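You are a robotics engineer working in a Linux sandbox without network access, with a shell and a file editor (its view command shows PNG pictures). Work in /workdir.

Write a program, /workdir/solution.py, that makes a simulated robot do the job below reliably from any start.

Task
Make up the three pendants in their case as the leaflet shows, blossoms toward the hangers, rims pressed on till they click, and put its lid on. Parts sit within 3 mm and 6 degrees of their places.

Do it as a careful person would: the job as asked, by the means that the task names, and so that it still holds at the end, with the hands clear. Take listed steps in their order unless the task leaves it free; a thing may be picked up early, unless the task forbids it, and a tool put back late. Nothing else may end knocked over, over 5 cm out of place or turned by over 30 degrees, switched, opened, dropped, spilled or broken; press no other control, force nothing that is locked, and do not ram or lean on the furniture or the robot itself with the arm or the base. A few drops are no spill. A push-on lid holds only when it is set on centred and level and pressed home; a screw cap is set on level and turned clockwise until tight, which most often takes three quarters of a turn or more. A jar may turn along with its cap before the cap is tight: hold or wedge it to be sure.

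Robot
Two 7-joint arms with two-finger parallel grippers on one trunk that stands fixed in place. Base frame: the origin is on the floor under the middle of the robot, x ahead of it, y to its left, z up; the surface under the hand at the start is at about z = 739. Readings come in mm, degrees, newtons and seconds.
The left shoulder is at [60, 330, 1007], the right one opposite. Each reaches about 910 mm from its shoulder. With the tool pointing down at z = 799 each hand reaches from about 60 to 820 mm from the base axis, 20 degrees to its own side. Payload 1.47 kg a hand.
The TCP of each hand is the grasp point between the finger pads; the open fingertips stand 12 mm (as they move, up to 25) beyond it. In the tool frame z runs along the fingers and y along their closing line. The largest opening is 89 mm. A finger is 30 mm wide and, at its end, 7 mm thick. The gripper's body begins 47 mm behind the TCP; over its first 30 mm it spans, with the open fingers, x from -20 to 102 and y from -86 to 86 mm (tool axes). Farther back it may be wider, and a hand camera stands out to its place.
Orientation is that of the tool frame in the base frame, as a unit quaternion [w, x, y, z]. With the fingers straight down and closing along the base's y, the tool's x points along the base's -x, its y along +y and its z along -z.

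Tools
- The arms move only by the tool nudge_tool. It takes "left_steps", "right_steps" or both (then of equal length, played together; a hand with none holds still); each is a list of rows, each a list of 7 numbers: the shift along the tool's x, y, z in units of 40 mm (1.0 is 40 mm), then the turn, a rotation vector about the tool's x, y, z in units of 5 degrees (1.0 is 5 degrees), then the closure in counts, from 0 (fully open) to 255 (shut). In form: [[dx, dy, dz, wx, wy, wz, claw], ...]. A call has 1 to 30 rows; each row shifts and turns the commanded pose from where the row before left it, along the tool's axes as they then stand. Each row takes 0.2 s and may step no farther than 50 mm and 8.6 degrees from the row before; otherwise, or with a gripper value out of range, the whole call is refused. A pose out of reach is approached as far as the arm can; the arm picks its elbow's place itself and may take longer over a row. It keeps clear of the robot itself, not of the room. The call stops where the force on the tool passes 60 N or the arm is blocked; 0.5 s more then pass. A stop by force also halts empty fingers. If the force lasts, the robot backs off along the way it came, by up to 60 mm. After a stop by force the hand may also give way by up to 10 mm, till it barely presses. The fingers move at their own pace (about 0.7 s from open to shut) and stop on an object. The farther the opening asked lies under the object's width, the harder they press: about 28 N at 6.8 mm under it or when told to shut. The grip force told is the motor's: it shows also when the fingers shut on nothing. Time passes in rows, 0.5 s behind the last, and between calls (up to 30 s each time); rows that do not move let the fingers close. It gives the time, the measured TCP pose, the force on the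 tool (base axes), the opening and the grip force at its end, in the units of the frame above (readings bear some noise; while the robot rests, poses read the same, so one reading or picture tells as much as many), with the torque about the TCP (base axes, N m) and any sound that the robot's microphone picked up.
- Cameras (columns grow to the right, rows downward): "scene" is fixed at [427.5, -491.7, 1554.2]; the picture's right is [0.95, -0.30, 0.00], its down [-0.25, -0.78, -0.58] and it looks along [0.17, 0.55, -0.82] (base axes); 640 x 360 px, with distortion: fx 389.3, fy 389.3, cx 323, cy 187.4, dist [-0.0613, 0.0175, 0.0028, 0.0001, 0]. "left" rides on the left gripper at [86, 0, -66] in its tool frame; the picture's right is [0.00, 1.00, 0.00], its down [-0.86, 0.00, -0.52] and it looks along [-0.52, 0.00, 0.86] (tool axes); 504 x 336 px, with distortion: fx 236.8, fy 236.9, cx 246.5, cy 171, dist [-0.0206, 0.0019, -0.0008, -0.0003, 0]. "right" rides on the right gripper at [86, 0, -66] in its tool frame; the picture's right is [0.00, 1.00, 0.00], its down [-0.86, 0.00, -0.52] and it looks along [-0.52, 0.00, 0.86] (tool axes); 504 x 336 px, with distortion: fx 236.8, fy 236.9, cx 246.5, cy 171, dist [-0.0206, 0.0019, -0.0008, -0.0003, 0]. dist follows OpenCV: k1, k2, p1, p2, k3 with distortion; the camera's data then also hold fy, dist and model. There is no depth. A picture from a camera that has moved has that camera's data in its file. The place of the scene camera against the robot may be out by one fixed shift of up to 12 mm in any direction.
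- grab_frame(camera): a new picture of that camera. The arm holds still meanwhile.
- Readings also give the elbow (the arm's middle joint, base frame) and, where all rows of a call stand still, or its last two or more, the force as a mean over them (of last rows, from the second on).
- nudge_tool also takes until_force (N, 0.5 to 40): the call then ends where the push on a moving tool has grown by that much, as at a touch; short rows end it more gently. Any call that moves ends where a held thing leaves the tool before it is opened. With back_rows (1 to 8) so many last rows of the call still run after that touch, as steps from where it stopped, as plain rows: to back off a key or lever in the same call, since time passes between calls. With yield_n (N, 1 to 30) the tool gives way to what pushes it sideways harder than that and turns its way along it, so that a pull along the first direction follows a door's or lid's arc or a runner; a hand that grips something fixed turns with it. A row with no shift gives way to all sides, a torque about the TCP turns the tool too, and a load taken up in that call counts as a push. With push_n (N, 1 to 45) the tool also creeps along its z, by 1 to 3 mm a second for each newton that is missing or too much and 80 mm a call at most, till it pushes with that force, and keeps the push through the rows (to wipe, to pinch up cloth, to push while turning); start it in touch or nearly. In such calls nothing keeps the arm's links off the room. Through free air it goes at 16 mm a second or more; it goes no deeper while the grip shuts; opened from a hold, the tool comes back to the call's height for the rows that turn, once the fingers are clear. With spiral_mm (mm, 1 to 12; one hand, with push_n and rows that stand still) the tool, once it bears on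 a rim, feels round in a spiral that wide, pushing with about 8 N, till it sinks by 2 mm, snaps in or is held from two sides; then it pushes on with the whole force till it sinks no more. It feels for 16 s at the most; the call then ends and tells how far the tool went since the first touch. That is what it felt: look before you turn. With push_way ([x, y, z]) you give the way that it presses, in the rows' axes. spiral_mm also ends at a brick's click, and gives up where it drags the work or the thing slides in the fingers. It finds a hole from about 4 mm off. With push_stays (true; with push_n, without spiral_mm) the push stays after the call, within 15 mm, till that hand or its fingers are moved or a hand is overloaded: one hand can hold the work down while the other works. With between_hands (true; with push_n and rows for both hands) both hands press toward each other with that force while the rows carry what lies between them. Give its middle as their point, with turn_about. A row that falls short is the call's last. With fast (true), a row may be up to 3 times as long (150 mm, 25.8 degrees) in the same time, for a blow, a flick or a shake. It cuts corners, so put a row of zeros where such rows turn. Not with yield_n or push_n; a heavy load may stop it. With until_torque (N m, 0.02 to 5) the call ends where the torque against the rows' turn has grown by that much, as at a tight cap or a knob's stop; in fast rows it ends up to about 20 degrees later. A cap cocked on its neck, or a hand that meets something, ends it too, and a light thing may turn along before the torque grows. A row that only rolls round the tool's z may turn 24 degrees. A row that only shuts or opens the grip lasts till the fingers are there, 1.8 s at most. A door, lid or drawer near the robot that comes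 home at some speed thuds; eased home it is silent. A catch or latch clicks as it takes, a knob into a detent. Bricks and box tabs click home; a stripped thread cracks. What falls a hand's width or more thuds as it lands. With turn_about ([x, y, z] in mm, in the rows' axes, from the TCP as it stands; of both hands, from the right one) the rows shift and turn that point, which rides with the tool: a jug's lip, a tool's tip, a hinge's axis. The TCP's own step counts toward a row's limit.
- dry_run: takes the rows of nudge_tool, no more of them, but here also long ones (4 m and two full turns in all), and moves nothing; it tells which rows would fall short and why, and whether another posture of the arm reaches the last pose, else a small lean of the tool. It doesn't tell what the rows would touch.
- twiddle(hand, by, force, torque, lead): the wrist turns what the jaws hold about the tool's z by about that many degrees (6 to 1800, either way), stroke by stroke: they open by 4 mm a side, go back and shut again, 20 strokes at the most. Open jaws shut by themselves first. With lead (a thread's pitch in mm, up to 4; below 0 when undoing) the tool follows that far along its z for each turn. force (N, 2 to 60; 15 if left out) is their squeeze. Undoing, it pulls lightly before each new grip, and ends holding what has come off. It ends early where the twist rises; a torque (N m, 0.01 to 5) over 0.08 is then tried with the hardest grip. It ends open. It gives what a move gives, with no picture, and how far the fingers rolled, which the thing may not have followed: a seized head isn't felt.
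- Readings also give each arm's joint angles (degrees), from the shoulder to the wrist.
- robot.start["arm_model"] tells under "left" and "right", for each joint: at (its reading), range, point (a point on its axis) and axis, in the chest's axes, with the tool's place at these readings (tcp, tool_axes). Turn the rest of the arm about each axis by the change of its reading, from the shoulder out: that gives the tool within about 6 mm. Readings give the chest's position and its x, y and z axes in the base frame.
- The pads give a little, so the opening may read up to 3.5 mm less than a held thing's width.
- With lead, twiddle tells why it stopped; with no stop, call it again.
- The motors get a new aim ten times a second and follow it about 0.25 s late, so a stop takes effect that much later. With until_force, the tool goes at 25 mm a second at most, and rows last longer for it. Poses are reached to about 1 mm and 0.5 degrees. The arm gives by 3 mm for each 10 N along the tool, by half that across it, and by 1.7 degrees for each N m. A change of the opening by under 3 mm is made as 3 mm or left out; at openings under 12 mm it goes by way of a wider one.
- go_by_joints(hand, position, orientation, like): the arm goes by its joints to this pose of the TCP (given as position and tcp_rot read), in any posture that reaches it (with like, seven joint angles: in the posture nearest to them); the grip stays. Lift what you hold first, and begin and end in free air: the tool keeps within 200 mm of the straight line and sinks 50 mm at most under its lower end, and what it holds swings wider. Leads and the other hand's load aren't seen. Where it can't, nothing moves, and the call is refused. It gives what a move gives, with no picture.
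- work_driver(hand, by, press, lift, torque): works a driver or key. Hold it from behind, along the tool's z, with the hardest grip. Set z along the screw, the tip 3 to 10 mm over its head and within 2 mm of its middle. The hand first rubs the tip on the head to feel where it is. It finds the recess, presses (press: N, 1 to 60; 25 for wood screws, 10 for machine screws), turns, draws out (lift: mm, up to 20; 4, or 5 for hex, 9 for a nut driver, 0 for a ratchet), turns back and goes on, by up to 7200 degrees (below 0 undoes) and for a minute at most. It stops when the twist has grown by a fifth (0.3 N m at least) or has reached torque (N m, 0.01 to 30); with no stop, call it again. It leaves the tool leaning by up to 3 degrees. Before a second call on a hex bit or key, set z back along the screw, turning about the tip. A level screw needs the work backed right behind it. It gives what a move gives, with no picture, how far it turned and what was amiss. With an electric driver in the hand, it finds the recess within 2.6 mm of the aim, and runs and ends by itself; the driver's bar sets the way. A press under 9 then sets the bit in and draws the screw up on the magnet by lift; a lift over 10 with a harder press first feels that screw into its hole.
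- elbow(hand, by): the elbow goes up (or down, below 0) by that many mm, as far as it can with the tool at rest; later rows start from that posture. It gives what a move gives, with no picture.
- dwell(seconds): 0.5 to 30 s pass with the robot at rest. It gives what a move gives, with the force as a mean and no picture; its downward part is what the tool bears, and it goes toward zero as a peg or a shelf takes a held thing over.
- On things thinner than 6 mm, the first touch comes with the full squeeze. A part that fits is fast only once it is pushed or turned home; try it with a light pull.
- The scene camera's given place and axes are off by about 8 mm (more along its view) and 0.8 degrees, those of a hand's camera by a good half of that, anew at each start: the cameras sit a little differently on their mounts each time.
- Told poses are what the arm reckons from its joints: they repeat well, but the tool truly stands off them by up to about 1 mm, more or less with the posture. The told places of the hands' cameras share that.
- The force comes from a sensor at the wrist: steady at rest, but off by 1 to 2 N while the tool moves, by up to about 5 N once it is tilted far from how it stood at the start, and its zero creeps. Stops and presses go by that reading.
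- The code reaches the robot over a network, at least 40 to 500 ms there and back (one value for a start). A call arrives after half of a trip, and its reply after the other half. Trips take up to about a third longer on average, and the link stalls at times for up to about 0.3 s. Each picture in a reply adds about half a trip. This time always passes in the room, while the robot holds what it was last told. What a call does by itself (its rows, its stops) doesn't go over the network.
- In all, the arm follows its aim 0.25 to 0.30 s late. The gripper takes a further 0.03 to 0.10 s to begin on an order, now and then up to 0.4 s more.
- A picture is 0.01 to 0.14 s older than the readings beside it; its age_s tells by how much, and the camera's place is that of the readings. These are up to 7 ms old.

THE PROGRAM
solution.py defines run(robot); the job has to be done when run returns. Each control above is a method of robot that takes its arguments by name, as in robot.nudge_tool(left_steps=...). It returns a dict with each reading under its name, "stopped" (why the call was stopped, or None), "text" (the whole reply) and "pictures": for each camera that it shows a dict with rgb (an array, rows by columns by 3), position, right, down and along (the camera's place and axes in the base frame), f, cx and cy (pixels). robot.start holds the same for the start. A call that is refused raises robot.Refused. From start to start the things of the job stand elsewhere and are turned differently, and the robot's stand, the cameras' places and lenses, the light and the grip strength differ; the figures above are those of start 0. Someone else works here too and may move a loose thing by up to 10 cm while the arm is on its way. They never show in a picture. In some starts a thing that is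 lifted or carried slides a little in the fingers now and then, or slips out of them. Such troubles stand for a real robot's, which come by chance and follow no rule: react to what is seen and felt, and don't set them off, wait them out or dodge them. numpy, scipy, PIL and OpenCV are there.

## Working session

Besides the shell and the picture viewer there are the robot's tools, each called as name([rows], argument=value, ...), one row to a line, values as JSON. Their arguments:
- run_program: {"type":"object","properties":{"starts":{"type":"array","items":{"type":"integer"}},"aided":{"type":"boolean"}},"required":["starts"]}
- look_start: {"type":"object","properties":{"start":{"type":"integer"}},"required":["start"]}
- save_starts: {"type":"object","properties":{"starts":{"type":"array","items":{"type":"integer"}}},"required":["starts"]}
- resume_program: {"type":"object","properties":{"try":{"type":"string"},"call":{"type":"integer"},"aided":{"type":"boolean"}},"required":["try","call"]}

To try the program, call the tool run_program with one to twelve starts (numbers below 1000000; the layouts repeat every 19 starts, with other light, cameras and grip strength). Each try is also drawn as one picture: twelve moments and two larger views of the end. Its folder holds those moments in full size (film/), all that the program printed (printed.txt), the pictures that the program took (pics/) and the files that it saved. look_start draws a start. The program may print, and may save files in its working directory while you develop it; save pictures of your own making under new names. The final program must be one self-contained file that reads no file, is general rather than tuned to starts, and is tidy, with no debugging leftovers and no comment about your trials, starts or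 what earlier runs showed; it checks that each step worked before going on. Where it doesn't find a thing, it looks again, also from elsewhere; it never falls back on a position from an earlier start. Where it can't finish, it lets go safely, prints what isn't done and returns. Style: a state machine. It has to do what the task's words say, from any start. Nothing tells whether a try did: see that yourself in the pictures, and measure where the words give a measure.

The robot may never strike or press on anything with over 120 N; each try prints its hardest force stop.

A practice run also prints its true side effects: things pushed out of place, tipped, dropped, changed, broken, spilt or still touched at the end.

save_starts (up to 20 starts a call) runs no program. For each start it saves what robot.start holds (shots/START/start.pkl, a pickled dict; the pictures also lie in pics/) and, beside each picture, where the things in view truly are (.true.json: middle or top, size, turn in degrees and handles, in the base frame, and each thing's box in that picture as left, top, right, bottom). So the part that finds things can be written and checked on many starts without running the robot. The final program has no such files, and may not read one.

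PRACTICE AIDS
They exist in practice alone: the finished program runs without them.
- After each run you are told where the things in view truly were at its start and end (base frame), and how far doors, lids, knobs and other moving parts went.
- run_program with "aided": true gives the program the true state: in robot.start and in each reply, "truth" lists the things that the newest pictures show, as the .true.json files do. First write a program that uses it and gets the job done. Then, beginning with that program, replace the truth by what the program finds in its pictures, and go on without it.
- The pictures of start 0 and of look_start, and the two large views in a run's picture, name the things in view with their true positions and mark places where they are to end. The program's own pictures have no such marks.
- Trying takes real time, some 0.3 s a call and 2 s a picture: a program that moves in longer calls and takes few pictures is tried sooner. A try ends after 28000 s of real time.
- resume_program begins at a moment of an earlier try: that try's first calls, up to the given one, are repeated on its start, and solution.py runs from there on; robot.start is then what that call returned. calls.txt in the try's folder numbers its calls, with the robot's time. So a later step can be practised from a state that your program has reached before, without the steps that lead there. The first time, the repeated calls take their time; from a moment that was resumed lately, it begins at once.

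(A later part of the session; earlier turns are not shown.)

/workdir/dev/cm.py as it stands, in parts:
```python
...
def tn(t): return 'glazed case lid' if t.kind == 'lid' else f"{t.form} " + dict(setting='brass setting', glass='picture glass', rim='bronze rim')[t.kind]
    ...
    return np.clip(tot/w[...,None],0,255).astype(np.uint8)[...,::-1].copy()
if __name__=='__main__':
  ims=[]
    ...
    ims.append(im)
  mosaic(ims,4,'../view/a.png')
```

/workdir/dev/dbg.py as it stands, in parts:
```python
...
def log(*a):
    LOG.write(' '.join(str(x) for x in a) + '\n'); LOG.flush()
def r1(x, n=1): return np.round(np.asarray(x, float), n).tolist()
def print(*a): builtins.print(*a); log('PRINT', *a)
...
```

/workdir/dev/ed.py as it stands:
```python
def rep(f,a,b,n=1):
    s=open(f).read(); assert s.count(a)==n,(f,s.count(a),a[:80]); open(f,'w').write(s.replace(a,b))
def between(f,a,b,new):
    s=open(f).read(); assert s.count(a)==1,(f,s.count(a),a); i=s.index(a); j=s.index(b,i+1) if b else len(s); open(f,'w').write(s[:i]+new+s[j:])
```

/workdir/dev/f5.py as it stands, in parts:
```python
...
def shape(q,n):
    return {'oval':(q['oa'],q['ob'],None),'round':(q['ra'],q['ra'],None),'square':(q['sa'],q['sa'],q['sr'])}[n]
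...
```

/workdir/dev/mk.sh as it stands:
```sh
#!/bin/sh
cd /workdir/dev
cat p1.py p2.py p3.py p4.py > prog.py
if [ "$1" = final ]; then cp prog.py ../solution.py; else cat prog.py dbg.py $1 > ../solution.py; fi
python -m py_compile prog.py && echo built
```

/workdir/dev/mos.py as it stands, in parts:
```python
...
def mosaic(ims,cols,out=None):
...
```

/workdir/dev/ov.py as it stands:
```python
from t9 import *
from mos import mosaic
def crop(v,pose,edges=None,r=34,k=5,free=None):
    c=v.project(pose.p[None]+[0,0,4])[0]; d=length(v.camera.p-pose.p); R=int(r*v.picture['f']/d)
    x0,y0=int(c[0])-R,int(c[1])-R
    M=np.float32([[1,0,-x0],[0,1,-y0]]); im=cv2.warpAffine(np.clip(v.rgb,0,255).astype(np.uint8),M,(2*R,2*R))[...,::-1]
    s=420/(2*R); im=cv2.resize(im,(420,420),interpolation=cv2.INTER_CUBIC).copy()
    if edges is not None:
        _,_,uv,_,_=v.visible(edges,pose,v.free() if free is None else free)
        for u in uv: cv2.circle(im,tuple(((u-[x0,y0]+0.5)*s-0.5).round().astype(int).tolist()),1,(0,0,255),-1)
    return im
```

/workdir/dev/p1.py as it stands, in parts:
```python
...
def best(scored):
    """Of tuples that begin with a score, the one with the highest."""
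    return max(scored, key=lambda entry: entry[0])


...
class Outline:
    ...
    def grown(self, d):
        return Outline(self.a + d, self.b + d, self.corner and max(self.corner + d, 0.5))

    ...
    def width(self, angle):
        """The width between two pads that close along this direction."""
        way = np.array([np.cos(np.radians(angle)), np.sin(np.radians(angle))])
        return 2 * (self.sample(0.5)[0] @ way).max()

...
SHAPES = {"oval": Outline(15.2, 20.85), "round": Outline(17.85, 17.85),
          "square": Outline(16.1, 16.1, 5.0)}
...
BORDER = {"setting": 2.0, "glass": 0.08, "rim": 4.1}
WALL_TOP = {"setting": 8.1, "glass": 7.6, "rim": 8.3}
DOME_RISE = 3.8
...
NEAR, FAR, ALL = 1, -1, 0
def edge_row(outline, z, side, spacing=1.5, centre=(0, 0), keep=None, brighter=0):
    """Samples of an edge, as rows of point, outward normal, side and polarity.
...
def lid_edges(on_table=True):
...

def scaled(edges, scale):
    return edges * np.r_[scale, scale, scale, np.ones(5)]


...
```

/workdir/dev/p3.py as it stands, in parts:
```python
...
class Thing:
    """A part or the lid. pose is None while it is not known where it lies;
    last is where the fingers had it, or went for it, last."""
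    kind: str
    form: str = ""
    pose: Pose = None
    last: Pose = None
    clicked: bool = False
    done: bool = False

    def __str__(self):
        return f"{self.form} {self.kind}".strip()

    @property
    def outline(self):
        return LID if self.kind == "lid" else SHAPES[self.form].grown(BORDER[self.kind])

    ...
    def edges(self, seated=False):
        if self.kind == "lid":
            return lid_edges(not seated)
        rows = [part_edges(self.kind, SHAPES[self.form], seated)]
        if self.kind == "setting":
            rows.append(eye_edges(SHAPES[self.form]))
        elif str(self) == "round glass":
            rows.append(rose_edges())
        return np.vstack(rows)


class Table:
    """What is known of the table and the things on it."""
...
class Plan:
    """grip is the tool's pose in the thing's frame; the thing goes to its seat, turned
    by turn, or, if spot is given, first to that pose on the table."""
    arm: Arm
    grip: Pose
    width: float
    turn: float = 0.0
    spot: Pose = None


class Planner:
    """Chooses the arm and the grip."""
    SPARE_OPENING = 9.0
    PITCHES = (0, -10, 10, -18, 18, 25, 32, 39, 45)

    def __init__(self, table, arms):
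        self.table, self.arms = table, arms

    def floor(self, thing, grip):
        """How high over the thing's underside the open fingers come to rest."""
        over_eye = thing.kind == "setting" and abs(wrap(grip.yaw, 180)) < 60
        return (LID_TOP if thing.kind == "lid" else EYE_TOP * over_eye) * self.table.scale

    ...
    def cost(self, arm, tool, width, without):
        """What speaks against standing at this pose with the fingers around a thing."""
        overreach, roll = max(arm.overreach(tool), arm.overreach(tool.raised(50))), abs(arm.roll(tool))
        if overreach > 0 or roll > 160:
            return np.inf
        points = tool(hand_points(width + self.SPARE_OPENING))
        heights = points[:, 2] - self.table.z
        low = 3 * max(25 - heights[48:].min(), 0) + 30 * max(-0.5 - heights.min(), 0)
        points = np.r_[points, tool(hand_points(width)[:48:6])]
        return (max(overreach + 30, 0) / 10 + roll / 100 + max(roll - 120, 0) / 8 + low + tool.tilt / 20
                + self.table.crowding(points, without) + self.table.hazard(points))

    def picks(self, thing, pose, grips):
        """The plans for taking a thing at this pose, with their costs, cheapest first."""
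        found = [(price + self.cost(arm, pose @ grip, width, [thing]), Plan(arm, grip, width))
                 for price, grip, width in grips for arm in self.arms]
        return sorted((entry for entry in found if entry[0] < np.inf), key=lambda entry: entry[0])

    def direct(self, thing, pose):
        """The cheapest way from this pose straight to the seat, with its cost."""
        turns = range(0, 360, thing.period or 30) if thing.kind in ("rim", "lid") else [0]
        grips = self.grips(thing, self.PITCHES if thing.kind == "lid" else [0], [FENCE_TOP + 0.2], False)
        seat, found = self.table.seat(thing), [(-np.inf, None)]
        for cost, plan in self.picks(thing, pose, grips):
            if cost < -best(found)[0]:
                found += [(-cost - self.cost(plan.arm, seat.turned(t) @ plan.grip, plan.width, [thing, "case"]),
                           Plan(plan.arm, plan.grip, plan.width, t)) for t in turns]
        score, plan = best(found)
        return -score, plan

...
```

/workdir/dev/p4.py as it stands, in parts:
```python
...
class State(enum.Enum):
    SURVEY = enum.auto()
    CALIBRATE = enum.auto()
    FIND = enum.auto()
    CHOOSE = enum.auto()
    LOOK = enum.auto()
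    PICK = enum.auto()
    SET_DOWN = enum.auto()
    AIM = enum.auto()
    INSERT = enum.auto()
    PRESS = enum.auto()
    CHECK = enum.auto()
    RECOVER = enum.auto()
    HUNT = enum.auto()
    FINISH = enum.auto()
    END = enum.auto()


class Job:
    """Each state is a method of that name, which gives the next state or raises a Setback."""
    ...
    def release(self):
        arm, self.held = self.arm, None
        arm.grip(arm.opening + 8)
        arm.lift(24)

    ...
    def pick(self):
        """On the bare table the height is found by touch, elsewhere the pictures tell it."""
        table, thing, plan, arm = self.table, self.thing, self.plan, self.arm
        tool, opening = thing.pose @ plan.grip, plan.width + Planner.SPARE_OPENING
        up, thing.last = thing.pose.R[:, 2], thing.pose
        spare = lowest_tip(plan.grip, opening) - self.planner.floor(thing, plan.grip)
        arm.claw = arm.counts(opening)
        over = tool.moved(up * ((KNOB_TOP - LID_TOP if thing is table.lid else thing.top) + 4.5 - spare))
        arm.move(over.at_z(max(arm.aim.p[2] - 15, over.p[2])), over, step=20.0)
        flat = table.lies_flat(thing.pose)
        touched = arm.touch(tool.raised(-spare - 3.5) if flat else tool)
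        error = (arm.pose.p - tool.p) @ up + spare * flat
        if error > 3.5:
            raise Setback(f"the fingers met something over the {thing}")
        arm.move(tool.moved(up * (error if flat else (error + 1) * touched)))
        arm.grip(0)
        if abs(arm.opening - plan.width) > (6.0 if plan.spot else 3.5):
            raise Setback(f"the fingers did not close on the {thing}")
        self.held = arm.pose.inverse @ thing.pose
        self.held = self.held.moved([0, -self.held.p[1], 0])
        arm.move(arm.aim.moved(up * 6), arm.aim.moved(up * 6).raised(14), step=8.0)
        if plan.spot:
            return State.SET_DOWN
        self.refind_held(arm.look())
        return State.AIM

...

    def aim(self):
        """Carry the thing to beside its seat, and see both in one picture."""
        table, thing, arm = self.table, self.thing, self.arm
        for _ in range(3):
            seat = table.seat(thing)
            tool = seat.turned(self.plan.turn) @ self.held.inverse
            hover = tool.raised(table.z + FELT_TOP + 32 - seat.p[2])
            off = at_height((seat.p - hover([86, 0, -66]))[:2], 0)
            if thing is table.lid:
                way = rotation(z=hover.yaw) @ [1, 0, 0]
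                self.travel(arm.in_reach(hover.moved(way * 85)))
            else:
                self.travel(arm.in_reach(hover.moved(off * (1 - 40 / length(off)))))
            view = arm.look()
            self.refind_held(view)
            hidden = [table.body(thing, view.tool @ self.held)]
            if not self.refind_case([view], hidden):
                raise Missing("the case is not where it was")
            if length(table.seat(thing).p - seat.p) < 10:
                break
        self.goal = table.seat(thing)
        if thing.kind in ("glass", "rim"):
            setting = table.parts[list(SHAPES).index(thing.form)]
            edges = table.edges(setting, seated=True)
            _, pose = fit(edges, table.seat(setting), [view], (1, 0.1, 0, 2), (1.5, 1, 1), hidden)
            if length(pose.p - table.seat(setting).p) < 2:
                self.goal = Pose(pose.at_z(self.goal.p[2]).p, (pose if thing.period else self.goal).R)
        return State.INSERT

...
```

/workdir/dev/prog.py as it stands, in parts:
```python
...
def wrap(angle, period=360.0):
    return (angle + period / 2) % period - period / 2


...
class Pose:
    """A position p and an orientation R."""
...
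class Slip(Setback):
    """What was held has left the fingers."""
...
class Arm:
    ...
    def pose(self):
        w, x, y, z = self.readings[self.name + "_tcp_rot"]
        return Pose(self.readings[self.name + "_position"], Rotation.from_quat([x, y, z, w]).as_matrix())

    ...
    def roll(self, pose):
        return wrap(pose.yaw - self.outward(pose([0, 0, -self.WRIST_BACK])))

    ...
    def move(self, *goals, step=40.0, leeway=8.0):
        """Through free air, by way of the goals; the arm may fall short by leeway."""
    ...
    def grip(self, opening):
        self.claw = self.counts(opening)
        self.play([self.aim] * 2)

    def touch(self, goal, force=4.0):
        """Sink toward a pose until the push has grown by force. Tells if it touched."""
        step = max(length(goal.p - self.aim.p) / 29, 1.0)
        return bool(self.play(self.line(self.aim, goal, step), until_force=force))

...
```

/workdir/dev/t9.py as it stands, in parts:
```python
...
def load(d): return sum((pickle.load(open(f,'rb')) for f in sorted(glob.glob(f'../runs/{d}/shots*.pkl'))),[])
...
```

run_program(starts=[11,12], aided=true)

```text
start 11: the program ran to its end; ended at 1191 s after 599 calls; force stops 1, the hardest at 60 N; side effects: none; picture: runs/011_start11/film.png
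truly, at the start (base frame, mm): pendant case middle [499.0, 64.0, 759.0], turned 5.0 degrees; oval brass setting middle [530.0, 315.0, 750.0], turned -127.0 degrees; oval picture glass middle [574.0, -108.0, 752.0], turned -161.0 degrees; round brass setting middle [486.0, -107.0, 750.0], turned 26.0 degrees; round picture glass middle [440.0, 208.0, 752.0], turned 98.0 degrees; square brass setting middle [726.0, 154.0, 750.0], turned 176.0 degrees; square picture glass middle [580.0, 242.0, 752.0], turned 27.0 degrees; glazed case lid middle [733.0, -13.0, 770.0], turned -85.0 degrees; oval bronze rim middle [624.0, -226.0, 751.0], turned 176.0 degrees; round bronze rim middle [752.0, -214.0, 751.0], turned -102.0 degrees; square bronze rim middle [660.0, 332.0, 751.0], turned 159.0 degrees; purple painted pane middle [529.0, -400.0, 794.0], turned -92.0 degrees; blue painted pane middle [569.0, -402.0, 794.0], turned -92.0 degrees; red painted pane middle [608.0, -403.0, 794.0], turned -92.0 degrees; pane rack middle [589.0, -402.0, 758.0], turned -92.0 degrees; yellow painted pane middle [648.0, -405.0, 794.0], turned -92.0 degrees
truly, at the end (base frame, mm): pendant case middle [499.0, 63.0, 759.0], turned 5.0 degrees; oval brass setting middle [385.0, 198.0, 750.0], turned -111.0 degrees; oval picture glass middle [416.0, 142.0, 752.0], turned 19.0 degrees; round brass setting middle [498.0, 64.0, 772.0], turned 4.0 degrees; round picture glass middle [498.0, 58.0, 777.0], turned 2.0 degrees; square brass setting middle [567.0, 70.0, 772.0], turned 4.0 degrees; square picture glass middle [461.0, -61.0, 752.0], turned 46.0 degrees; glazed case lid middle [733.0, -13.0, 770.0], turned -85.0 degrees; oval bronze rim middle [624.0, -226.0, 751.0], turned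 176.0 degrees; round bronze rim middle [752.0, -214.0, 751.0], turned -102.0 degrees; square bronze rim middle [660.0, 332.0, 751.0], turned 159.0 degrees; purple painted pane middle [529.0, -400.0, 794.0], turned -92.0 degrees; blue painted pane middle [569.0, -402.0, 794.0], turned -92.0 degrees; red painted pane middle [608.0, -403.0, 794.0], turned -92.0 degrees; pane rack middle [589.0, -402.0, 758.0], turned -92.0 degrees; lantern base middle [587.0, -567.0, 808.0], turned -92.0 degrees
truly, parts that move: brown carton back bottom flap turns from 90 (shut) to 0 (open) degrees: 0 at the start, 0 to 0 on the way, 0 at the end; brown carton back wall turns from 90 (shut) to 0 (open) degrees: 178 at the start, 178 to 178 on the way, 178 at the end; brown carton right bottom flap turns from 90 (shut) to 0 (open) degrees: -0 at the start, -0 to -0 on the way, -0 at the end
insert: injected
pick: something slipped out of the left hand
insert: injected
insert: injected
insert: injected
insert: injected
insert: injected
look: the oval glass is not where it was
look: the oval glass is not where it was
pick: the fingers did not close on the oval glass
pick: the fingers did not close on the oval glass
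look: the square glass is not where it was
look: the oval glass is not where it was
pick: the fingers did not close on the oval glass
look: the oval glass is not where it was
look: the square glass is not where it was
look: the square glass is not where it was
look: the square glass is not where it was
look: the oval glass is not where it was
aim: something slipped out of the right hand
Not done: oval glass, square glass, oval rim, round rim, square rim, lid

start 12: the program ran to its end; ended at 1376 s after 697 calls; force stops 0; side effects: none; picture: runs/011_start12/film.png
truly, at the start (base frame, mm): pendant case middle [577.0, 4.0, 760.0], turned 98.0 degrees; oval brass setting middle [401.0, -50.0, 751.0], turned 57.0 degrees; oval picture glass middle [368.0, -153.0, 753.0], turned 17.0 degrees; round brass setting middle [480.0, -158.0, 751.0], turned -116.0 degrees; round picture glass middle [732.0, -122.0, 753.0], turned 66.0 degrees; square brass setting middle [673.0, 251.0, 751.0], turned 52.0 degrees; square picture glass middle [605.0, 186.0, 753.0], turned 140.0 degrees; glazed case lid middle [766.0, 153.0, 770.0], turned 81.0 degrees; oval bronze rim middle [629.0, -184.0, 751.0], turned -99.0 degrees; round bronze rim middle [645.0, -257.0, 751.0], turned -84.0 degrees; square bronze rim middle [539.0, 198.0, 751.0], turned -37.0 degrees; purple painted pane middle [516.0, -457.0, 797.0], turned -94.0 degrees; blue painted pane middle [558.0, -460.0, 797.0], turned -94.0 degrees; red painted pane middle [599.0, -463.0, 797.0], turned -94.0 degrees; pane rack middle [579.0, -462.0, 760.0], turned -94.0 degrees; yellow painted pane middle [641.0, -466.0, 797.0], turned -94.0 degrees
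truly, at the end (base frame, mm): pendant case middle [574.0, 18.0, 760.0], turned 98.0 degrees; oval brass setting middle [584.0, -49.0, 772.0], turned 99.0 degrees; oval picture glass middle [590.0, -48.0, 778.0], turned 100.0 degrees; round brass setting middle [573.0, 19.0, 772.0], turned 99.0 degrees; round picture glass middle [579.0, 19.0, 778.0], turned 99.0 degrees; square brass setting middle [383.0, 65.0, 751.0], turned -41.0 degrees; square picture glass middle [687.0, 74.0, 753.0], turned 94.0 degrees; glazed case lid middle [766.0, 153.0, 770.0], turned 82.0 degrees; oval bronze rim middle [629.0, -184.0, 751.0], turned -99.0 degrees; round bronze rim middle [645.0, -257.0, 751.0], turned -84.0 degrees; square bronze rim middle [539.0, 198.0, 751.0], turned -37.0 degrees; purple painted pane middle [516.0, -457.0, 797.0], turned -94.0 degrees; blue painted pane middle [558.0, -460.0, 797.0], turned -94.0 degrees; red painted pane middle [599.0, -463.0, 797.0], turned -94.0 degrees; pane rack middle [579.0, -462.0, 760.0], turned -94.0 degrees; yellow painted pane middle [641.0, -466.0, 797.0], turned -94.0 degrees
truly, parts that move: brown carton right bottom flap turns from 90 (shut) to 0 (open) degrees: -0 at the start, -0 to -0 on the way, -0 at the end
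insert: injected
insert: injected
pick: the fingers did not close on the round setting
pick: the fingers did not close on the round setting
insert: injected
insert: injected
insert: injected
look: the square glass is not where it was
pick: the fingers did not close on the square glass
pick: something slipped out of the right hand
insert: injected
look: the square glass is not where it was
look: the square glass is not where it was
look: the square glass is not where it was
look: the square glass is not where it was
look: the square glass is not where it was
look: the square glass is not where it was
look: the square glass is not where it was
pick: something slipped out of the right hand
look: the square glass is not where it was
Not done: square glass, oval rim, round rim, square rim, lid
```

```bash
cd /workdir/dev && for r in 011_start11 011_start12; do echo $r; grep -E "fit hunt|ERR hunt|HUNT|PRINT|DROP|plan |cpu" ../runs/$r/log.txt | sed -e 's/moved.*//' -e "s/'tilt', /t/" | cut -c1-120 | head -52; done
```

```text
011_start11
    cpu 17.2
    cpu 7.0
    plan oval setting left roll -36 grip -90 tilt 0 h 3.2 cost 2.2 turn 0 spot None
DROP oval setting
PRINT insert: injected
    fit hunt 0.55 [430.88, 52.64, 768.71] yaw 0.8 tilt 5.6 
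    ERR hunt oval setting ([0.2, -0.1], -0.4, -0.2, t5.6, 5)
    HUNT oval setting h 22.2 in case [-69.0, -6.3, 22.3] from last 3.0 done False
    plan oval setting left roll 38 grip 180 tilt 10 h 5.2 cost 9.7 turn 0.0 spot [380.0, -80.0, 747.0]
PRINT pick: something slipped out of the left hand
    fit hunt 0.56 [432.56, 52.52, 767.51] yaw 5.7 tilt 1.6 
    ERR hunt oval setting ([0.0, -0.4], -0.5, 0.7, t1.6, 0)
    HUNT oval setting h 21.0 in case [-67.7, -5.4, 20.9] from last 0.0 done True
    plan round setting right roll 90 grip -90 tilt 0 h 3.2 cost 0.9 turn 0 spot None
DROP round setting
PRINT insert: injected
    fit hunt 0.52 [476.49, 52.53, 770.43] yaw 4.9 tilt 6.7 
    ERR hunt round setting ([0.5, -0.3], 0.4, -0.1, t6.7, 7)
    HUNT round setting h 23.9 in case [-24.0, -9.2, 24.1] from last 18.8 done False
    plan round setting right roll -40 grip 180 tilt 0 h 5.2 cost 1.8 turn 0.0 spot [480.0, -60.0, 747.0]
    plan square setting left roll 101 grip 90 tilt 0 h 3.2 cost 2.2 turn 0 spot None
DROP square setting
PRINT insert: injected
    fit hunt 0.51 [594.12, 53.42, 769.85] yaw 3.1 tilt 13.4 
    ERR hunt square setting ([-0.3, -0.4], 0.8, 0.1, t13.4, 12)
    HUNT square setting h 23.3 in case [93.3, -18.0, 23.3] from last 16.5 done False
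    plan square setting left roll -62 grip 90 tilt 0 h 1.5 cost 3.4 turn 0.0 spot [460.0, -140.0, 747.0]
    plan square setting left roll 0 grip 90 tilt 0 h 3.2 cost 0.0 turn 0 spot None
    plan round setting right roll 20 grip -90 tilt 0 h 3.2 cost 0.2 turn 0 spot None
    plan round glass left roll 56 grip 120 tilt 0 h 3.2 cost 0.6 turn 0 spot None
DROP round glass
PRINT insert: injected
    fit hunt 0.59 [498.34, 57.64, 772.29] yaw 2.2 tilt 1.0 
    ERR hunt round glass ([0.4, -0.4], 1.3, 0.2, t1.0, 0)
    HUNT round glass h 25.7 in case [-1.7, -5.8, 25.8] from last 0.0 done True
    plan square glass left roll 36 grip 180 tilt 0 h 3.2 cost 0.4 turn 0 spot None
DROP square glass
PRINT insert: injected
    fit hunt 0.63 [647.21, 78.55, 749.55] yaw 130.1 tilt 0.7 
    ERR hunt square glass ([0.3, -0.5], 3.6, 0.1, t0.7, 180)
    HUNT square glass h 3.0 in case [148.2, 2.8, 3.0] from last 29.1 done False
    plan square glass left roll 63 grip 90 tilt 0 h 3.3 cost 7.8 turn 0.0 spot [480.0, -60.0, 747.0]
    plan oval glass right roll -95 grip -90 tilt 0 h 3.2 cost 1.0 turn 0 spot None
DROP oval glass
PRINT insert: injected
    fit hunt 0.57 [432.52, 52.91, 765.57] yaw -173.6 tilt 1.9 
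    ERR hunt oval glass ([57.4, -85.2], 19.6, -102.6, t1.9, 0)
    HUNT oval glass h 19.0 in case [-67.7, -5.1, 18.9] from last 48.8 done False
    plan oval glass right roll 45 grip 90 tilt 18 h 5.2 cost 127.6 turn 0.0 spot [440.0, 180.0, 747.0]
    plan oval glass left roll 5 grip 90 tilt 0 h 3.2 cost 0.0 turn 0 spot None
PRINT look: the oval glass is not where it was
    fit hunt 0.53 [437.98, 179.71, 744.12] yaw -104.1 tilt 8.0 
011_start12
    cpu 16.8
    cpu 6.7
    plan oval setting left roll 14 grip 90 tilt 0 h 3.2 cost 0.1 turn 0 spot None
DROP oval setting
PRINT insert: injected
    fit hunt 0.5 [644.81, -15.99, 756.63] yaw 98.9 tilt 23.5 
    ERR hunt oval setting ([-0.2, 0.1], 0.7, 0.9, t23.5, 24)
    HUNT oval setting h 9.5 in case [-29.6, -63.8, 9.3] from last 13.0 done False
    plan oval setting right roll -19 grip 90 tilt 25 h 1.5 cost 0.4 turn 0.0 spot [460.0, -20.0, 747.0]
    plan oval setting right roll 0 grip 90 tilt 0 h 3.2 cost 0.0 turn 0 spot None
    plan round setting left roll 19 grip -90 tilt 0 h 3.2 cost 0.2 turn 0 spot None
DROP round setting
PRINT insert: injected
    fit hunt 0.45 [592.91, -59.96, 771.45] yaw 99.6 tilt 12.7 
    ERR hunt round setting ([13.2, -58.8], 1.8, 0.6, t12.7, 6)
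    HUNT round setting h 24.3 in case [-65.2, -6.0, 24.3] from last 58.1 done False
    plan round setting right roll -13 grip 90 tilt 10 h 5.2 cost 19.7 turn 0.0 spot [460.0, -40.0, 747.0]
PRINT pick: the fingers did not close on the round setting
    fit hunt 0.42 [590.19, -48.87, 771.32] yaw 97.7 tilt 16.8 
    ERR hunt round setting ([12.7, -61.6], 0.9, -7.3, t16.8, 4)
    HUNT round setting h 24.2 in case [-68.6, -6.0, 24.3] from last 13.5 done False
    plan round setting left roll -46 grip 0 tilt 18 h 5.2 cost 37.4 turn 0.0 spot [460.0, -20.0, 747.0]
PRINT pick: the fingers did not close on the round setting
    fit hunt 0.58 [576.97, 14.3, 770.86] yaw 104.9 tilt 4.2 
    ERR hunt round setting ([0.2, -0.1], 1.3, -0.1, t4.2, 4)
    HUNT round setting h 23.7 in case [-3.7, -2.1, 23.7] from last 65.7 done False
    plan round setting right roll -20 grip 90 tilt 10 h 3.3 cost 5.0 turn 0.0 spot [460.0, 0.0, 747.0]
    plan square setting left roll -31 grip 90 tilt 0 h 3.2 cost 0.3 turn 0 spot None
DROP square setting
PRINT insert: injected
    fit hunt 0.5 [565.04, 86.5, 770.31] yaw 97.1 tilt 5.2 
    ERR hunt square setting ([0.3, -0.3], -0.2, -0.9, t5.2, 7)
    HUNT square setting h 23.2 in case [69.0, -1.1, 23.0] from last 2.4 done False
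    plan square setting right roll -33 grip 90 tilt 10 h 3.3 cost 6.2 turn 0.0 spot [460.0, 160.0, 747.0]
    plan square setting right roll 0 grip 90 tilt 0 h 3.2 cost 0.0 turn 0 spot None
    plan round setting left roll -101 grip -90 tilt 0 h 3.2 cost 1.0 turn 0 spot None
    plan round glass right roll 49 grip 180 tilt 0 h 3.2 cost 3.3 turn 0 spot None
DROP round glass
PRINT insert: injected
    fit hunt 0.6 [561.19, -16.35, 770.96] yaw 101.1 tilt 3.9 
    ERR hunt round glass ([-0.1, 0.3], 1.9, -0.9, t3.9, 5)
    HUNT round glass h 23.8 in case [-32.6, 17.8, 23.6] from last 7.4 done False
    plan round glass left roll -67 grip -15 tilt 25 h 3.3 cost 3.4 turn 0.0 spot [460.0, 0.0, 747.0]
    plan square glass left roll -25 grip 0 tilt 0 h 3.2 cost 0.3 turn 0 spot None
DROP square glass
PRINT insert: injected
    fit hunt 0.48 [569.33, 85.8, 765.69] yaw 9.0 tilt 4.3 
    ERR hunt square glass ([-117.5, 11.4], 18.7, -85.0, t4.3, 0)
    HUNT square glass h 18.5 in case [67.6, -5.1, 18.6] from last 42.7 done False
    plan square glass left roll -61 grip 90 tilt 18 h 5.2 cost 154.0 turn 0.0 spot [440.0, 80.0, 747.0]
    plan square glass left roll 0 grip 90 tilt 0 h 3.2 cost 0.0 turn 0 spot None
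PRINT look: the square glass is not where it was
```

```bash
cd /workdir/dev && cat > hd.py <<'E'
from cm import *
def hunts(d):
    S=load(d); out=[];cur=[]
    for i,s in enumerate(S):
        if s['tag']=='hunt':
            cur.append(i)
            if len(cur)==4: out.append(cur); cur=[]
        else: cur=[]
    R=[]
    for ids in out:
        s=S[ids[-1]]; nx=S[min(ids[-1]+1,len(S)-1)]
        T=Table(s['z']); T.scale=s['scale']; T.case=Pose(*nx['case'])
        for t,dn,p in zip(T.things,s['done'],s['poses']): t.done=dn; t.pose=p and Pose(*p)
        th=next(t for t in T.things if str(t)==s['thing']); th.last=Pose(*s['last'])
        q=next(q for q in s['truth'] if q['name']==tn(th))
        R.append(dict(name=f'{d}:{ids[0]}',T=T,th=th,q=q,S=[S[i] for i in ids]))
    return R
def terr(t,pose,q):
    d = pose([0, 6.2 * (t.kind == 'setting'), q['size'][2] / 2]) - q['centre']
    return np.r_[d, wrap(pose.yaw - q['yaw'], 360 if t.kind in ('setting', 'glass') else t.period or 1e-3), pose.tilt-q['tilt']].round(1)
def distinct(R):
    o=[];seen=set()
    for h in R:
        k=(h['name'].split(':')[0],str(h['th']),tuple(h['q']['centre']))
        if k not in seen: seen.add(k); o.append(h)
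    return o
if __name__=='__main__':
    R=distinct(sum((hunts(d) for d in sys.argv[1:]),[])); ims=[]
    for h in R:
        v=mk(h['S'][1]); im=cv2.resize(crop(v,Pose(h['q']['centre']),r=60 if h['th'].kind!='lid' else 140),(280,280),interpolation=cv2.INTER_AREA)
        cv2.putText(im,f"{h['name'][9:]} {h['th']} t{h['q']['tilt']}",(2,274),0,0.45,(0,255,255),1); ims.append(im)
    mosaic(ims,5,'../view/a.png')
E
python hd.py 011_start11 011_start12
```

```text
(no output)
```

View /workdir/view/a.png

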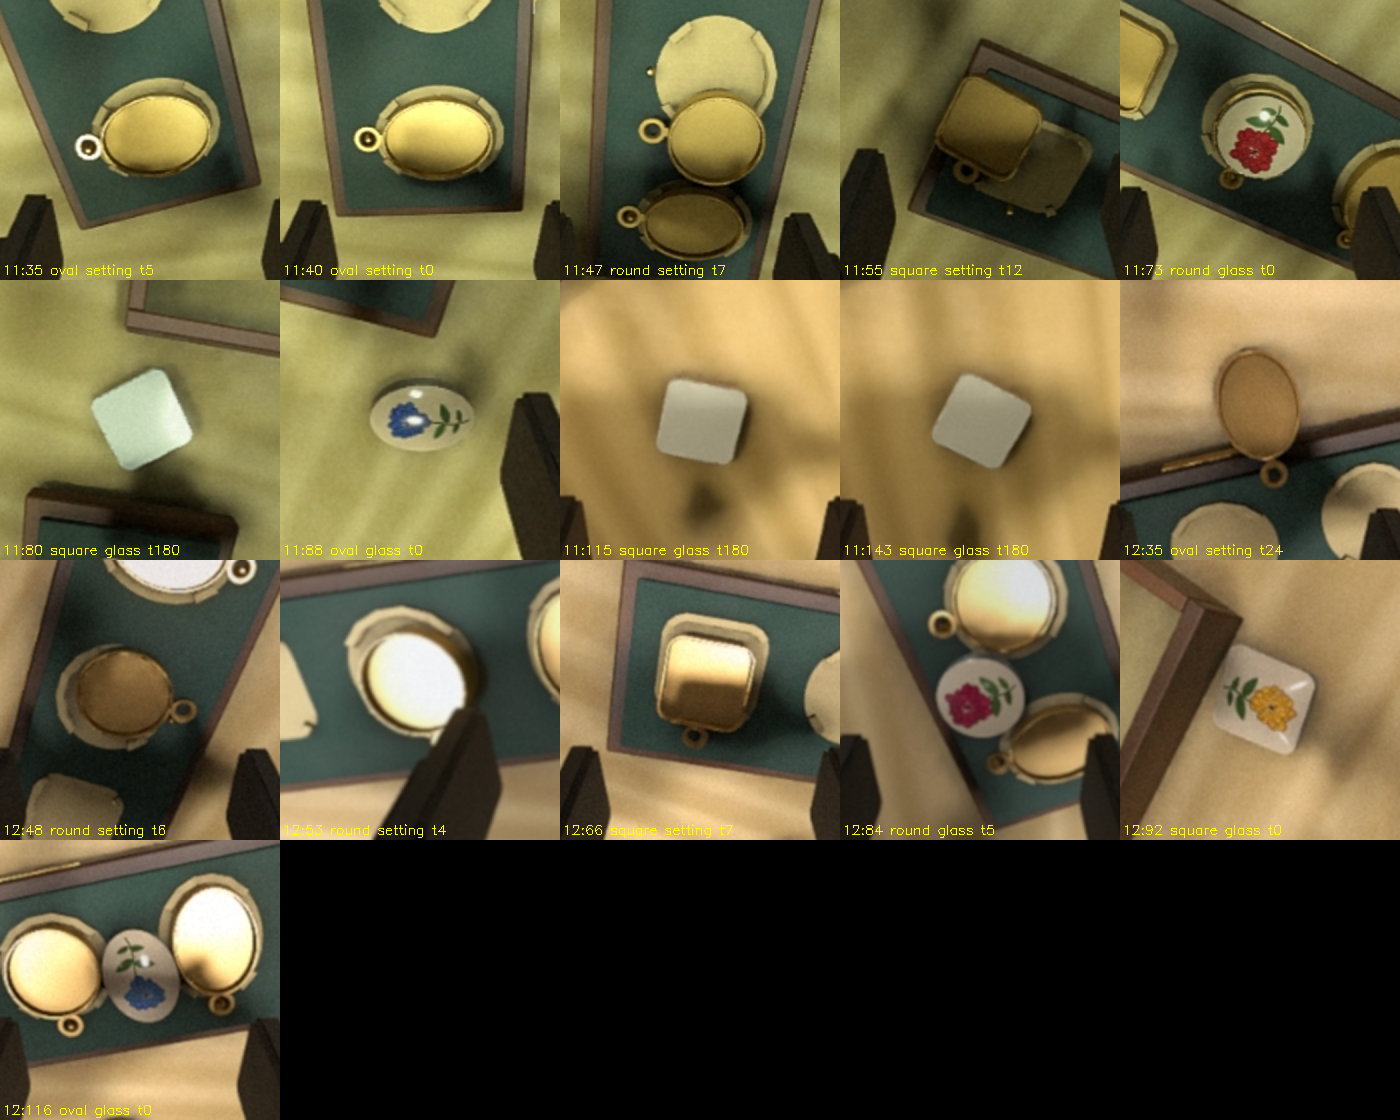

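save_starts(starts=[100,101,102,103,104,105,106,107,108,109,110,111,112,113,114,115,116,117,118,119])

```text
shots/100: start.pkl, pics/000_scene.true.json, pics/000_right.true.json, pics/000_left.true.json
shots/101: start.pkl, pics/000_scene.true.json, pics/000_right.true.json, pics/000_left.true.json
shots/102: start.pkl, pics/000_scene.true.json, pics/000_right.true.json, pics/000_left.true.json
shots/103: start.pkl, pics/000_scene.true.json, pics/000_right.true.json, pics/000_left.true.json
shots/104: start.pkl, pics/000_scene.true.json, pics/000_right.true.json, pics/000_left.true.json
shots/105: start.pkl, pics/000_scene.true.json, pics/000_right.true.json, pics/000_left.true.json
shots/106: start.pkl, pics/000_scene.true.json, pics/000_right.true.json, pics/000_left.true.json
shots/107: start.pkl, pics/000_scene.true.json, pics/000_right.true.json, pics/000_left.true.json
shots/108: start.pkl, pics/000_scene.true.json, pics/000_right.true.json, pics/000_left.true.json
shots/109: start.pkl, pics/000_scene.true.json, pics/000_right.true.json, pics/000_left.true.json
shots/110: start.pkl, pics/000_scene.true.json, pics/000_right.true.json, pics/000_left.true.json
shots/111: start.pkl, pics/000_scene.true.json, pics/000_right.true.json, pics/000_left.true.json
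shots/112: start.pkl, pics/000_scene.true.json, pics/000_right.true.json, pics/000_left.true.json
shots/113: start.pkl, pics/000_scene.true.json, pics/000_right.true.json, pics/000_left.true.json
shots/114: start.pkl, pics/000_scene.true.json, pics/000_right.true.json, pics/000_left.true.json
shots/115: start.pkl, pics/000_scene.true.json, pics/000_right.true.json, pics/000_left.true.json
shots/116: start.pkl, pics/000_scene.true.json, pics/000_right.true.json, pics/000_left.true.json
shots/117: start.pkl, pics/000_scene.true.json, pics/000_right.true.json, pics/000_left.true.json
shots/118: start.pkl, pics/000_scene.true.json, pics/000_right.true.json, pics/000_left.true.json
shots/119: start.pkl, pics/000_scene.true.json, pics/000_right.true.json, pics/000_left.true.json
```

```bash
cd /workdir && python - <<'E'
import json,glob,pickle,collections
c=collections.Counter()
for d in glob.glob('shots/*'):
    T={}
    for f in glob.glob(d+'/pics/*.true.json'):
        for t in json.load(open(f))['things']: T[t['name']]=t
    for n,t in T.items():
        if any(k in n for k in ('brass','picture glass','bronze','case')): c[t.get('tilt')]+=1
print(len(glob.glob('shots/*')),c)
s=pickle.load(open('shots/0/start.pkl','rb')); print(s['arm_model']['right']['range'])
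E
```

```text
39 Counter({0: 429})
[[-175.0, 175.0], [-116.0, 118.0], [-175.0, 175.0], [-3.0, 181.0], [-175.0, 175.0], [-95.0, 178.0], [-175.0, 175.0]]
```

```bash
cd /workdir/dev && python - <<'E'
from ed import *
rep('p1.py','''def scaled(edges''','''def underside_edges(kind, shape):
    """The edges of a part that lies upside down; its origin is then below its top face."""
    outer, top = shape.grown(BORDER[kind]), WALL_TOP[kind] + 0.3
    if kind == "glass":
        return np.vstack([edge_row(outer, DOME_RISE, NEAR), edge_row(outer, DOME_RISE + top, ALL)])
    rows = [edge_row(outer, 0.1, NEAR), edge_row(outer, top, ALL)]
    if kind == "rim":
        rows += [edge_row(outer.grown(-1.8), top, ALL), edge_row(outer.grown(-5.2), 0.1, FAR)]
    return np.vstack(rows)


def scaled(edges''')
rep('p3.py','''    clicked: bool = False
''','''    overturned: bool = False
    clicked: bool = False
''')
rep('p3.py','''            return lid_edges(not seated)
''','''            return lid_edges(not seated)
        if self.overturned:
            return underside_edges(self.kind, SHAPES[self.form])
''')
rep('p3.py','''    """grip is the tool's pose in the thing's frame; the thing goes to its seat, turned
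    by turn, or, if spot is given, first to that pose on the table."""
''','''    """grip is the tool's pose in the thing's frame. The thing goes to its seat, turned by
    turn, or, if spot is given, first to that pose on the table, or is turned over there."""
''')
rep('p3.py','''    spot: Pose = None
''','''    spot: Pose = None
    turn_over: bool = False
''')
rep('p3.py','''    def direct(self, thing, pose):
        """The cheapest way from this pose straight to the seat, with its cost."""
''','''    def righting(self, thing, pose):
        """The cheapest way to turn a part over where it lies. A setting's eye has to swing upward."""
        grips = [entry for entry in self.grips(thing, [self.FLAT_PITCH], [0.8], thing.kind != "setting")
                 if thing.kind != "setting" or entry[1].yaw > 0]
        found = [(-np.inf, None)]
        for cost, plan in self.picks(thing, pose, grips):
            yaw = (pose @ plan.grip).yaw
            tool = Pose.tool(pose.p + [0, 0, 19], yaw, self.FLAT_PITCH - 90) @ Pose([12, 0, -21])
            found.append((12 - cost - self.cost(plan.arm, tool, plan.width, [thing]),
                          Plan(plan.arm, plan.grip, plan.width, spot=pose, turn_over=True)))
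        score, plan = best(found)
        return -score, plan

    def direct(self, thing, pose):
        """The cheapest way from this pose straight to the seat, with its cost."""
        if thing.overturned:
            return self.righting(thing, pose)
''')
rep('p3.py','''    SPARE_OPENING = 9.0
''','''    SPARE_OPENING = 9.0
    FLAT_PITCH = 60
''')
rep('p3.py','low = 3 * max(25 - heights[48:].min(), 0)','low = 5 * max(20 - heights[48:].min(), 0)')
rep('p4.py','''    AIM = enum.auto()
''','''    TURN_OVER = enum.auto()
    AIM = enum.auto()
''')
rep('p4.py','''            return State.SET_DOWN
        self.refind_held''','''            return State.TURN_OVER if plan.turn_over else State.SET_DOWN
        self.refind_held''')
rep('p4.py','''    def aim(self''','''    def turn_over(self):
        """Stand an overturned part on its edge, take it anew, and lay it down on its other face."""
        table, thing, plan, arm = self.table, self.thing, self.plan, self.arm
        hand, yaw = Pose(-self.held([0, 0, thing.top - 4])), arm.aim.yaw
        radius = thing.outline.width(plan.grip.yaw) * table.scale / 2
        pitches = Planner.FLAT_PITCH - np.arange(0, 91, 6)

        def tool(height, pitch):
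            return Pose.tool(thing.pose.p + [0, 0, height], yaw, pitch) @ hand
        arm.move(*[tool(radius + 10, pitch) for pitch in pitches])
        arm.touch(tool(radius - 4, pitches[-1]), 2.5)
        arm.grip(arm.opening + 6)
        arm.move(*[tool(radius + 2, pitch) for pitch in pitches[::-1]], tool(radius - 2, pitches[0]))
        arm.grip(0)
        if abs(arm.opening - plan.width) > 6:
            raise Slip(f"the {thing} did not stay on its edge")
        arm.move(*[tool(radius + 8, pitch) for pitch in pitches[:-2]])
        arm.touch(tool(0, pitches[-3]))
        thing.pose = None
        self.release()
        return State.CHOOSE

    def aim(self''')
E
cat > flip.py <<'E'


_choose = Job.choose; _lookst = Job.look; _hunt = Job.hunt; FL = []
def choose(self):
    tb = self.table
    if self.thing and self.thing.pose is None and not CTX.get('hunted'): CTX['hunted'] = True; return State.HUNT
    CTX['hunted'] = False
    w = [t for t in tb.parts if str(t) not in FL and t.pose]
    if not w or len(self.setbacks) > 12: return State.FINISH
    t = self.thing = w[0]; t.overturned = True
    try: p = self.plan = self.planner.choose(t)
    finally: t.overturned = False
    log('    plan', t, p.arm.name, 'roll', round(p.arm.roll(t.pose @ p.grip)), 'grip', round(p.grip.yaw), 'tilt', round(p.grip.tilt), p.turn_over, r1(p.spot.p))
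    if p.turn_over: FL.append(str(t))
    return State.LOOK
Job.choose = choose
E
./mk.sh flip.py
```

```text
built
```

run_program(starts=[13,15], aided=true)

```text
start 13: the program ran to its end; ended at 190 s after 101 calls; force stops 0; side effects: none; picture: runs/013_start13/film.png
truly, at the start (base frame, mm): pendant case middle [613.0, 33.0, 746.0], turned -87.0 degrees; oval brass setting middle [742.0, 311.0, 737.0], turned -67.0 degrees; oval picture glass middle [617.0, -136.0, 739.0], turned -60.0 degrees; round brass setting middle [488.0, -48.0, 737.0], turned -101.0 degrees; round picture glass middle [445.0, 284.0, 739.0], turned 61.0 degrees; square brass setting middle [644.0, 266.0, 737.0], turned 74.0 degrees; square picture glass middle [532.0, 252.0, 739.0], turned 8.0 degrees; glazed case lid middle [753.0, -35.0, 757.0], turned 106.0 degrees; oval bronze rim middle [755.0, -219.0, 738.0], turned 98.0 degrees; round bronze rim middle [502.0, -192.0, 738.0], turned -92.0 degrees; square bronze rim middle [518.0, 124.0, 738.0], turned -159.0 degrees; purple painted pane middle [582.0, -386.0, 784.0], turned -90.0 degrees; blue painted pane middle [623.0, -386.0, 784.0], turned -90.0 degrees; red painted pane middle [665.0, -386.0, 784.0], turned -90.0 degrees; pane rack middle [644.0, -386.0, 746.0], turned -90.0 degrees; yellow painted pane middle [707.0, -387.0, 784.0], turned -90.0 degrees
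truly, at the end (base frame, mm): pendant case middle [613.0, 33.0, 746.0], turned -87.0 degrees; oval brass setting middle [425.0, 131.0, 737.0], turned -153.0 degrees; oval picture glass middle [617.0, -136.0, 739.0], turned -60.0 degrees; round brass setting middle [488.0, -48.0, 737.0], turned -101.0 degrees; round picture glass middle [445.0, 284.0, 739.0], turned 61.0 degrees; square brass setting middle [644.0, 266.0, 737.0], turned 74.0 degrees; square picture glass middle [532.0, 252.0, 739.0], turned 8.0 degrees; glazed case lid middle [753.0, -35.0, 757.0], turned 106.0 degrees; round bronze rim middle [502.0, -192.0, 738.0], turned -92.0 degrees; square bronze rim middle [518.0, 124.0, 738.0], turned -159.0 degrees; red tape gun middle [648.0, 531.0, 762.0], turned 5.0 degrees
truly, parts that move: brown carton right wall turns from 90 (shut) to 0 (open) degrees: 2 at the start, 2 to 2 on the way, 2 at the end
turn_over: the right arm did not get there (fell short)
hunt: the right arm did not get there (fell short)
look: the right arm did not get there (fell short)
Traceback (most recent call last):
  File "solution.py", line 1700, in run
    try: Job(Spy(robot)).run()
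         ~~~~~~~~~~~~~~~~~~~^^
  File "solution.py", line 1247, in run
    state = getattr(self, state.name.lower())()
  File "solution.py", line 1680, in g
    o = f(self); t = self.thing
  File "solution.py", line 1588, in hunt
    table, thing, place = self.table, self.thing, self.thing.last.p
                                                  ^^^^^^^^^^^^^^^^^
AttributeError: 'NoneType' object has no attribute 'p'

start 15: the program ran to its end; ended at 664 s after 293 calls; force stops 0; side effects: none; picture: runs/013_start15/film.png
truly, at the start (base frame, mm): pendant case middle [580.0, -11.0, 755.0], turned -80.0 degrees; oval brass setting middle [375.0, 82.0, 747.0], turned -154.0 degrees; oval picture glass middle [716.0, -301.0, 748.0], turned -86.0 degrees; round brass setting middle [457.0, 62.0, 747.0], turned -152.0 degrees; round picture glass middle [600.0, 208.0, 748.0], turned -50.0 degrees; square brass setting middle [689.0, 230.0, 747.0], turned 150.0 degrees; square picture glass middle [485.0, -80.0, 748.0], turned -83.0 degrees; glazed case lid middle [749.0, 47.0, 767.0], turned -79.0 degrees; oval bronze rim middle [622.0, -266.0, 747.0], turned -168.0 degrees; round bronze rim middle [703.0, -193.0, 747.0], turned 78.0 degrees; square bronze rim middle [504.0, 170.0, 747.0], turned -159.0 degrees; purple painted pane middle [594.0, -422.0, 790.0], turned -86.0 degrees; blue painted pane middle [633.0, -419.0, 790.0], turned -86.0 degrees; red painted pane middle [672.0, -416.0, 790.0], turned -86.0 degrees; pane rack middle [653.0, -418.0, 754.0], turned -86.0 degrees; yellow painted pane middle [711.0, -414.0, 790.0], turned -86.0 degrees
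truly, at the end (base frame, mm): 
truly, parts that move: brown carton right bottom flap turns from 90 (shut) to 0 (open) degrees: -0 at the start, -0 to -0 on the way, -0 at the end; brown carton back bottom flap turns from 90 (shut) to 0 (open) degrees: 0 at the start, 0 to 0 on the way, 0 at the end; brown carton right wall turns from 90 (shut) to 0 (open) degrees: 2 at the start, 2 to 2 on the way, 2 at the end; brown carton right top flap turns from 90 (shut) to 0 (open) degrees: -0 at the start, -0 to -0 on the way, -0 at the end
turn_over: the right arm did not get there (fell short)
turn_over: the right arm did not get there (fell short)
hunt: the round setting is not where it was lost
hunt: the round glass is not where it was lost
pick: the right arm did not get there (stopped in row 3 (right hand): the arm was blocked; the commanded pose is now the measured one)
pick: the right arm did not get there (fell short)
Not done: oval setting, round setting, square setting, oval glass, round glass, square glass, oval rim, round rim, square rim, lid
```

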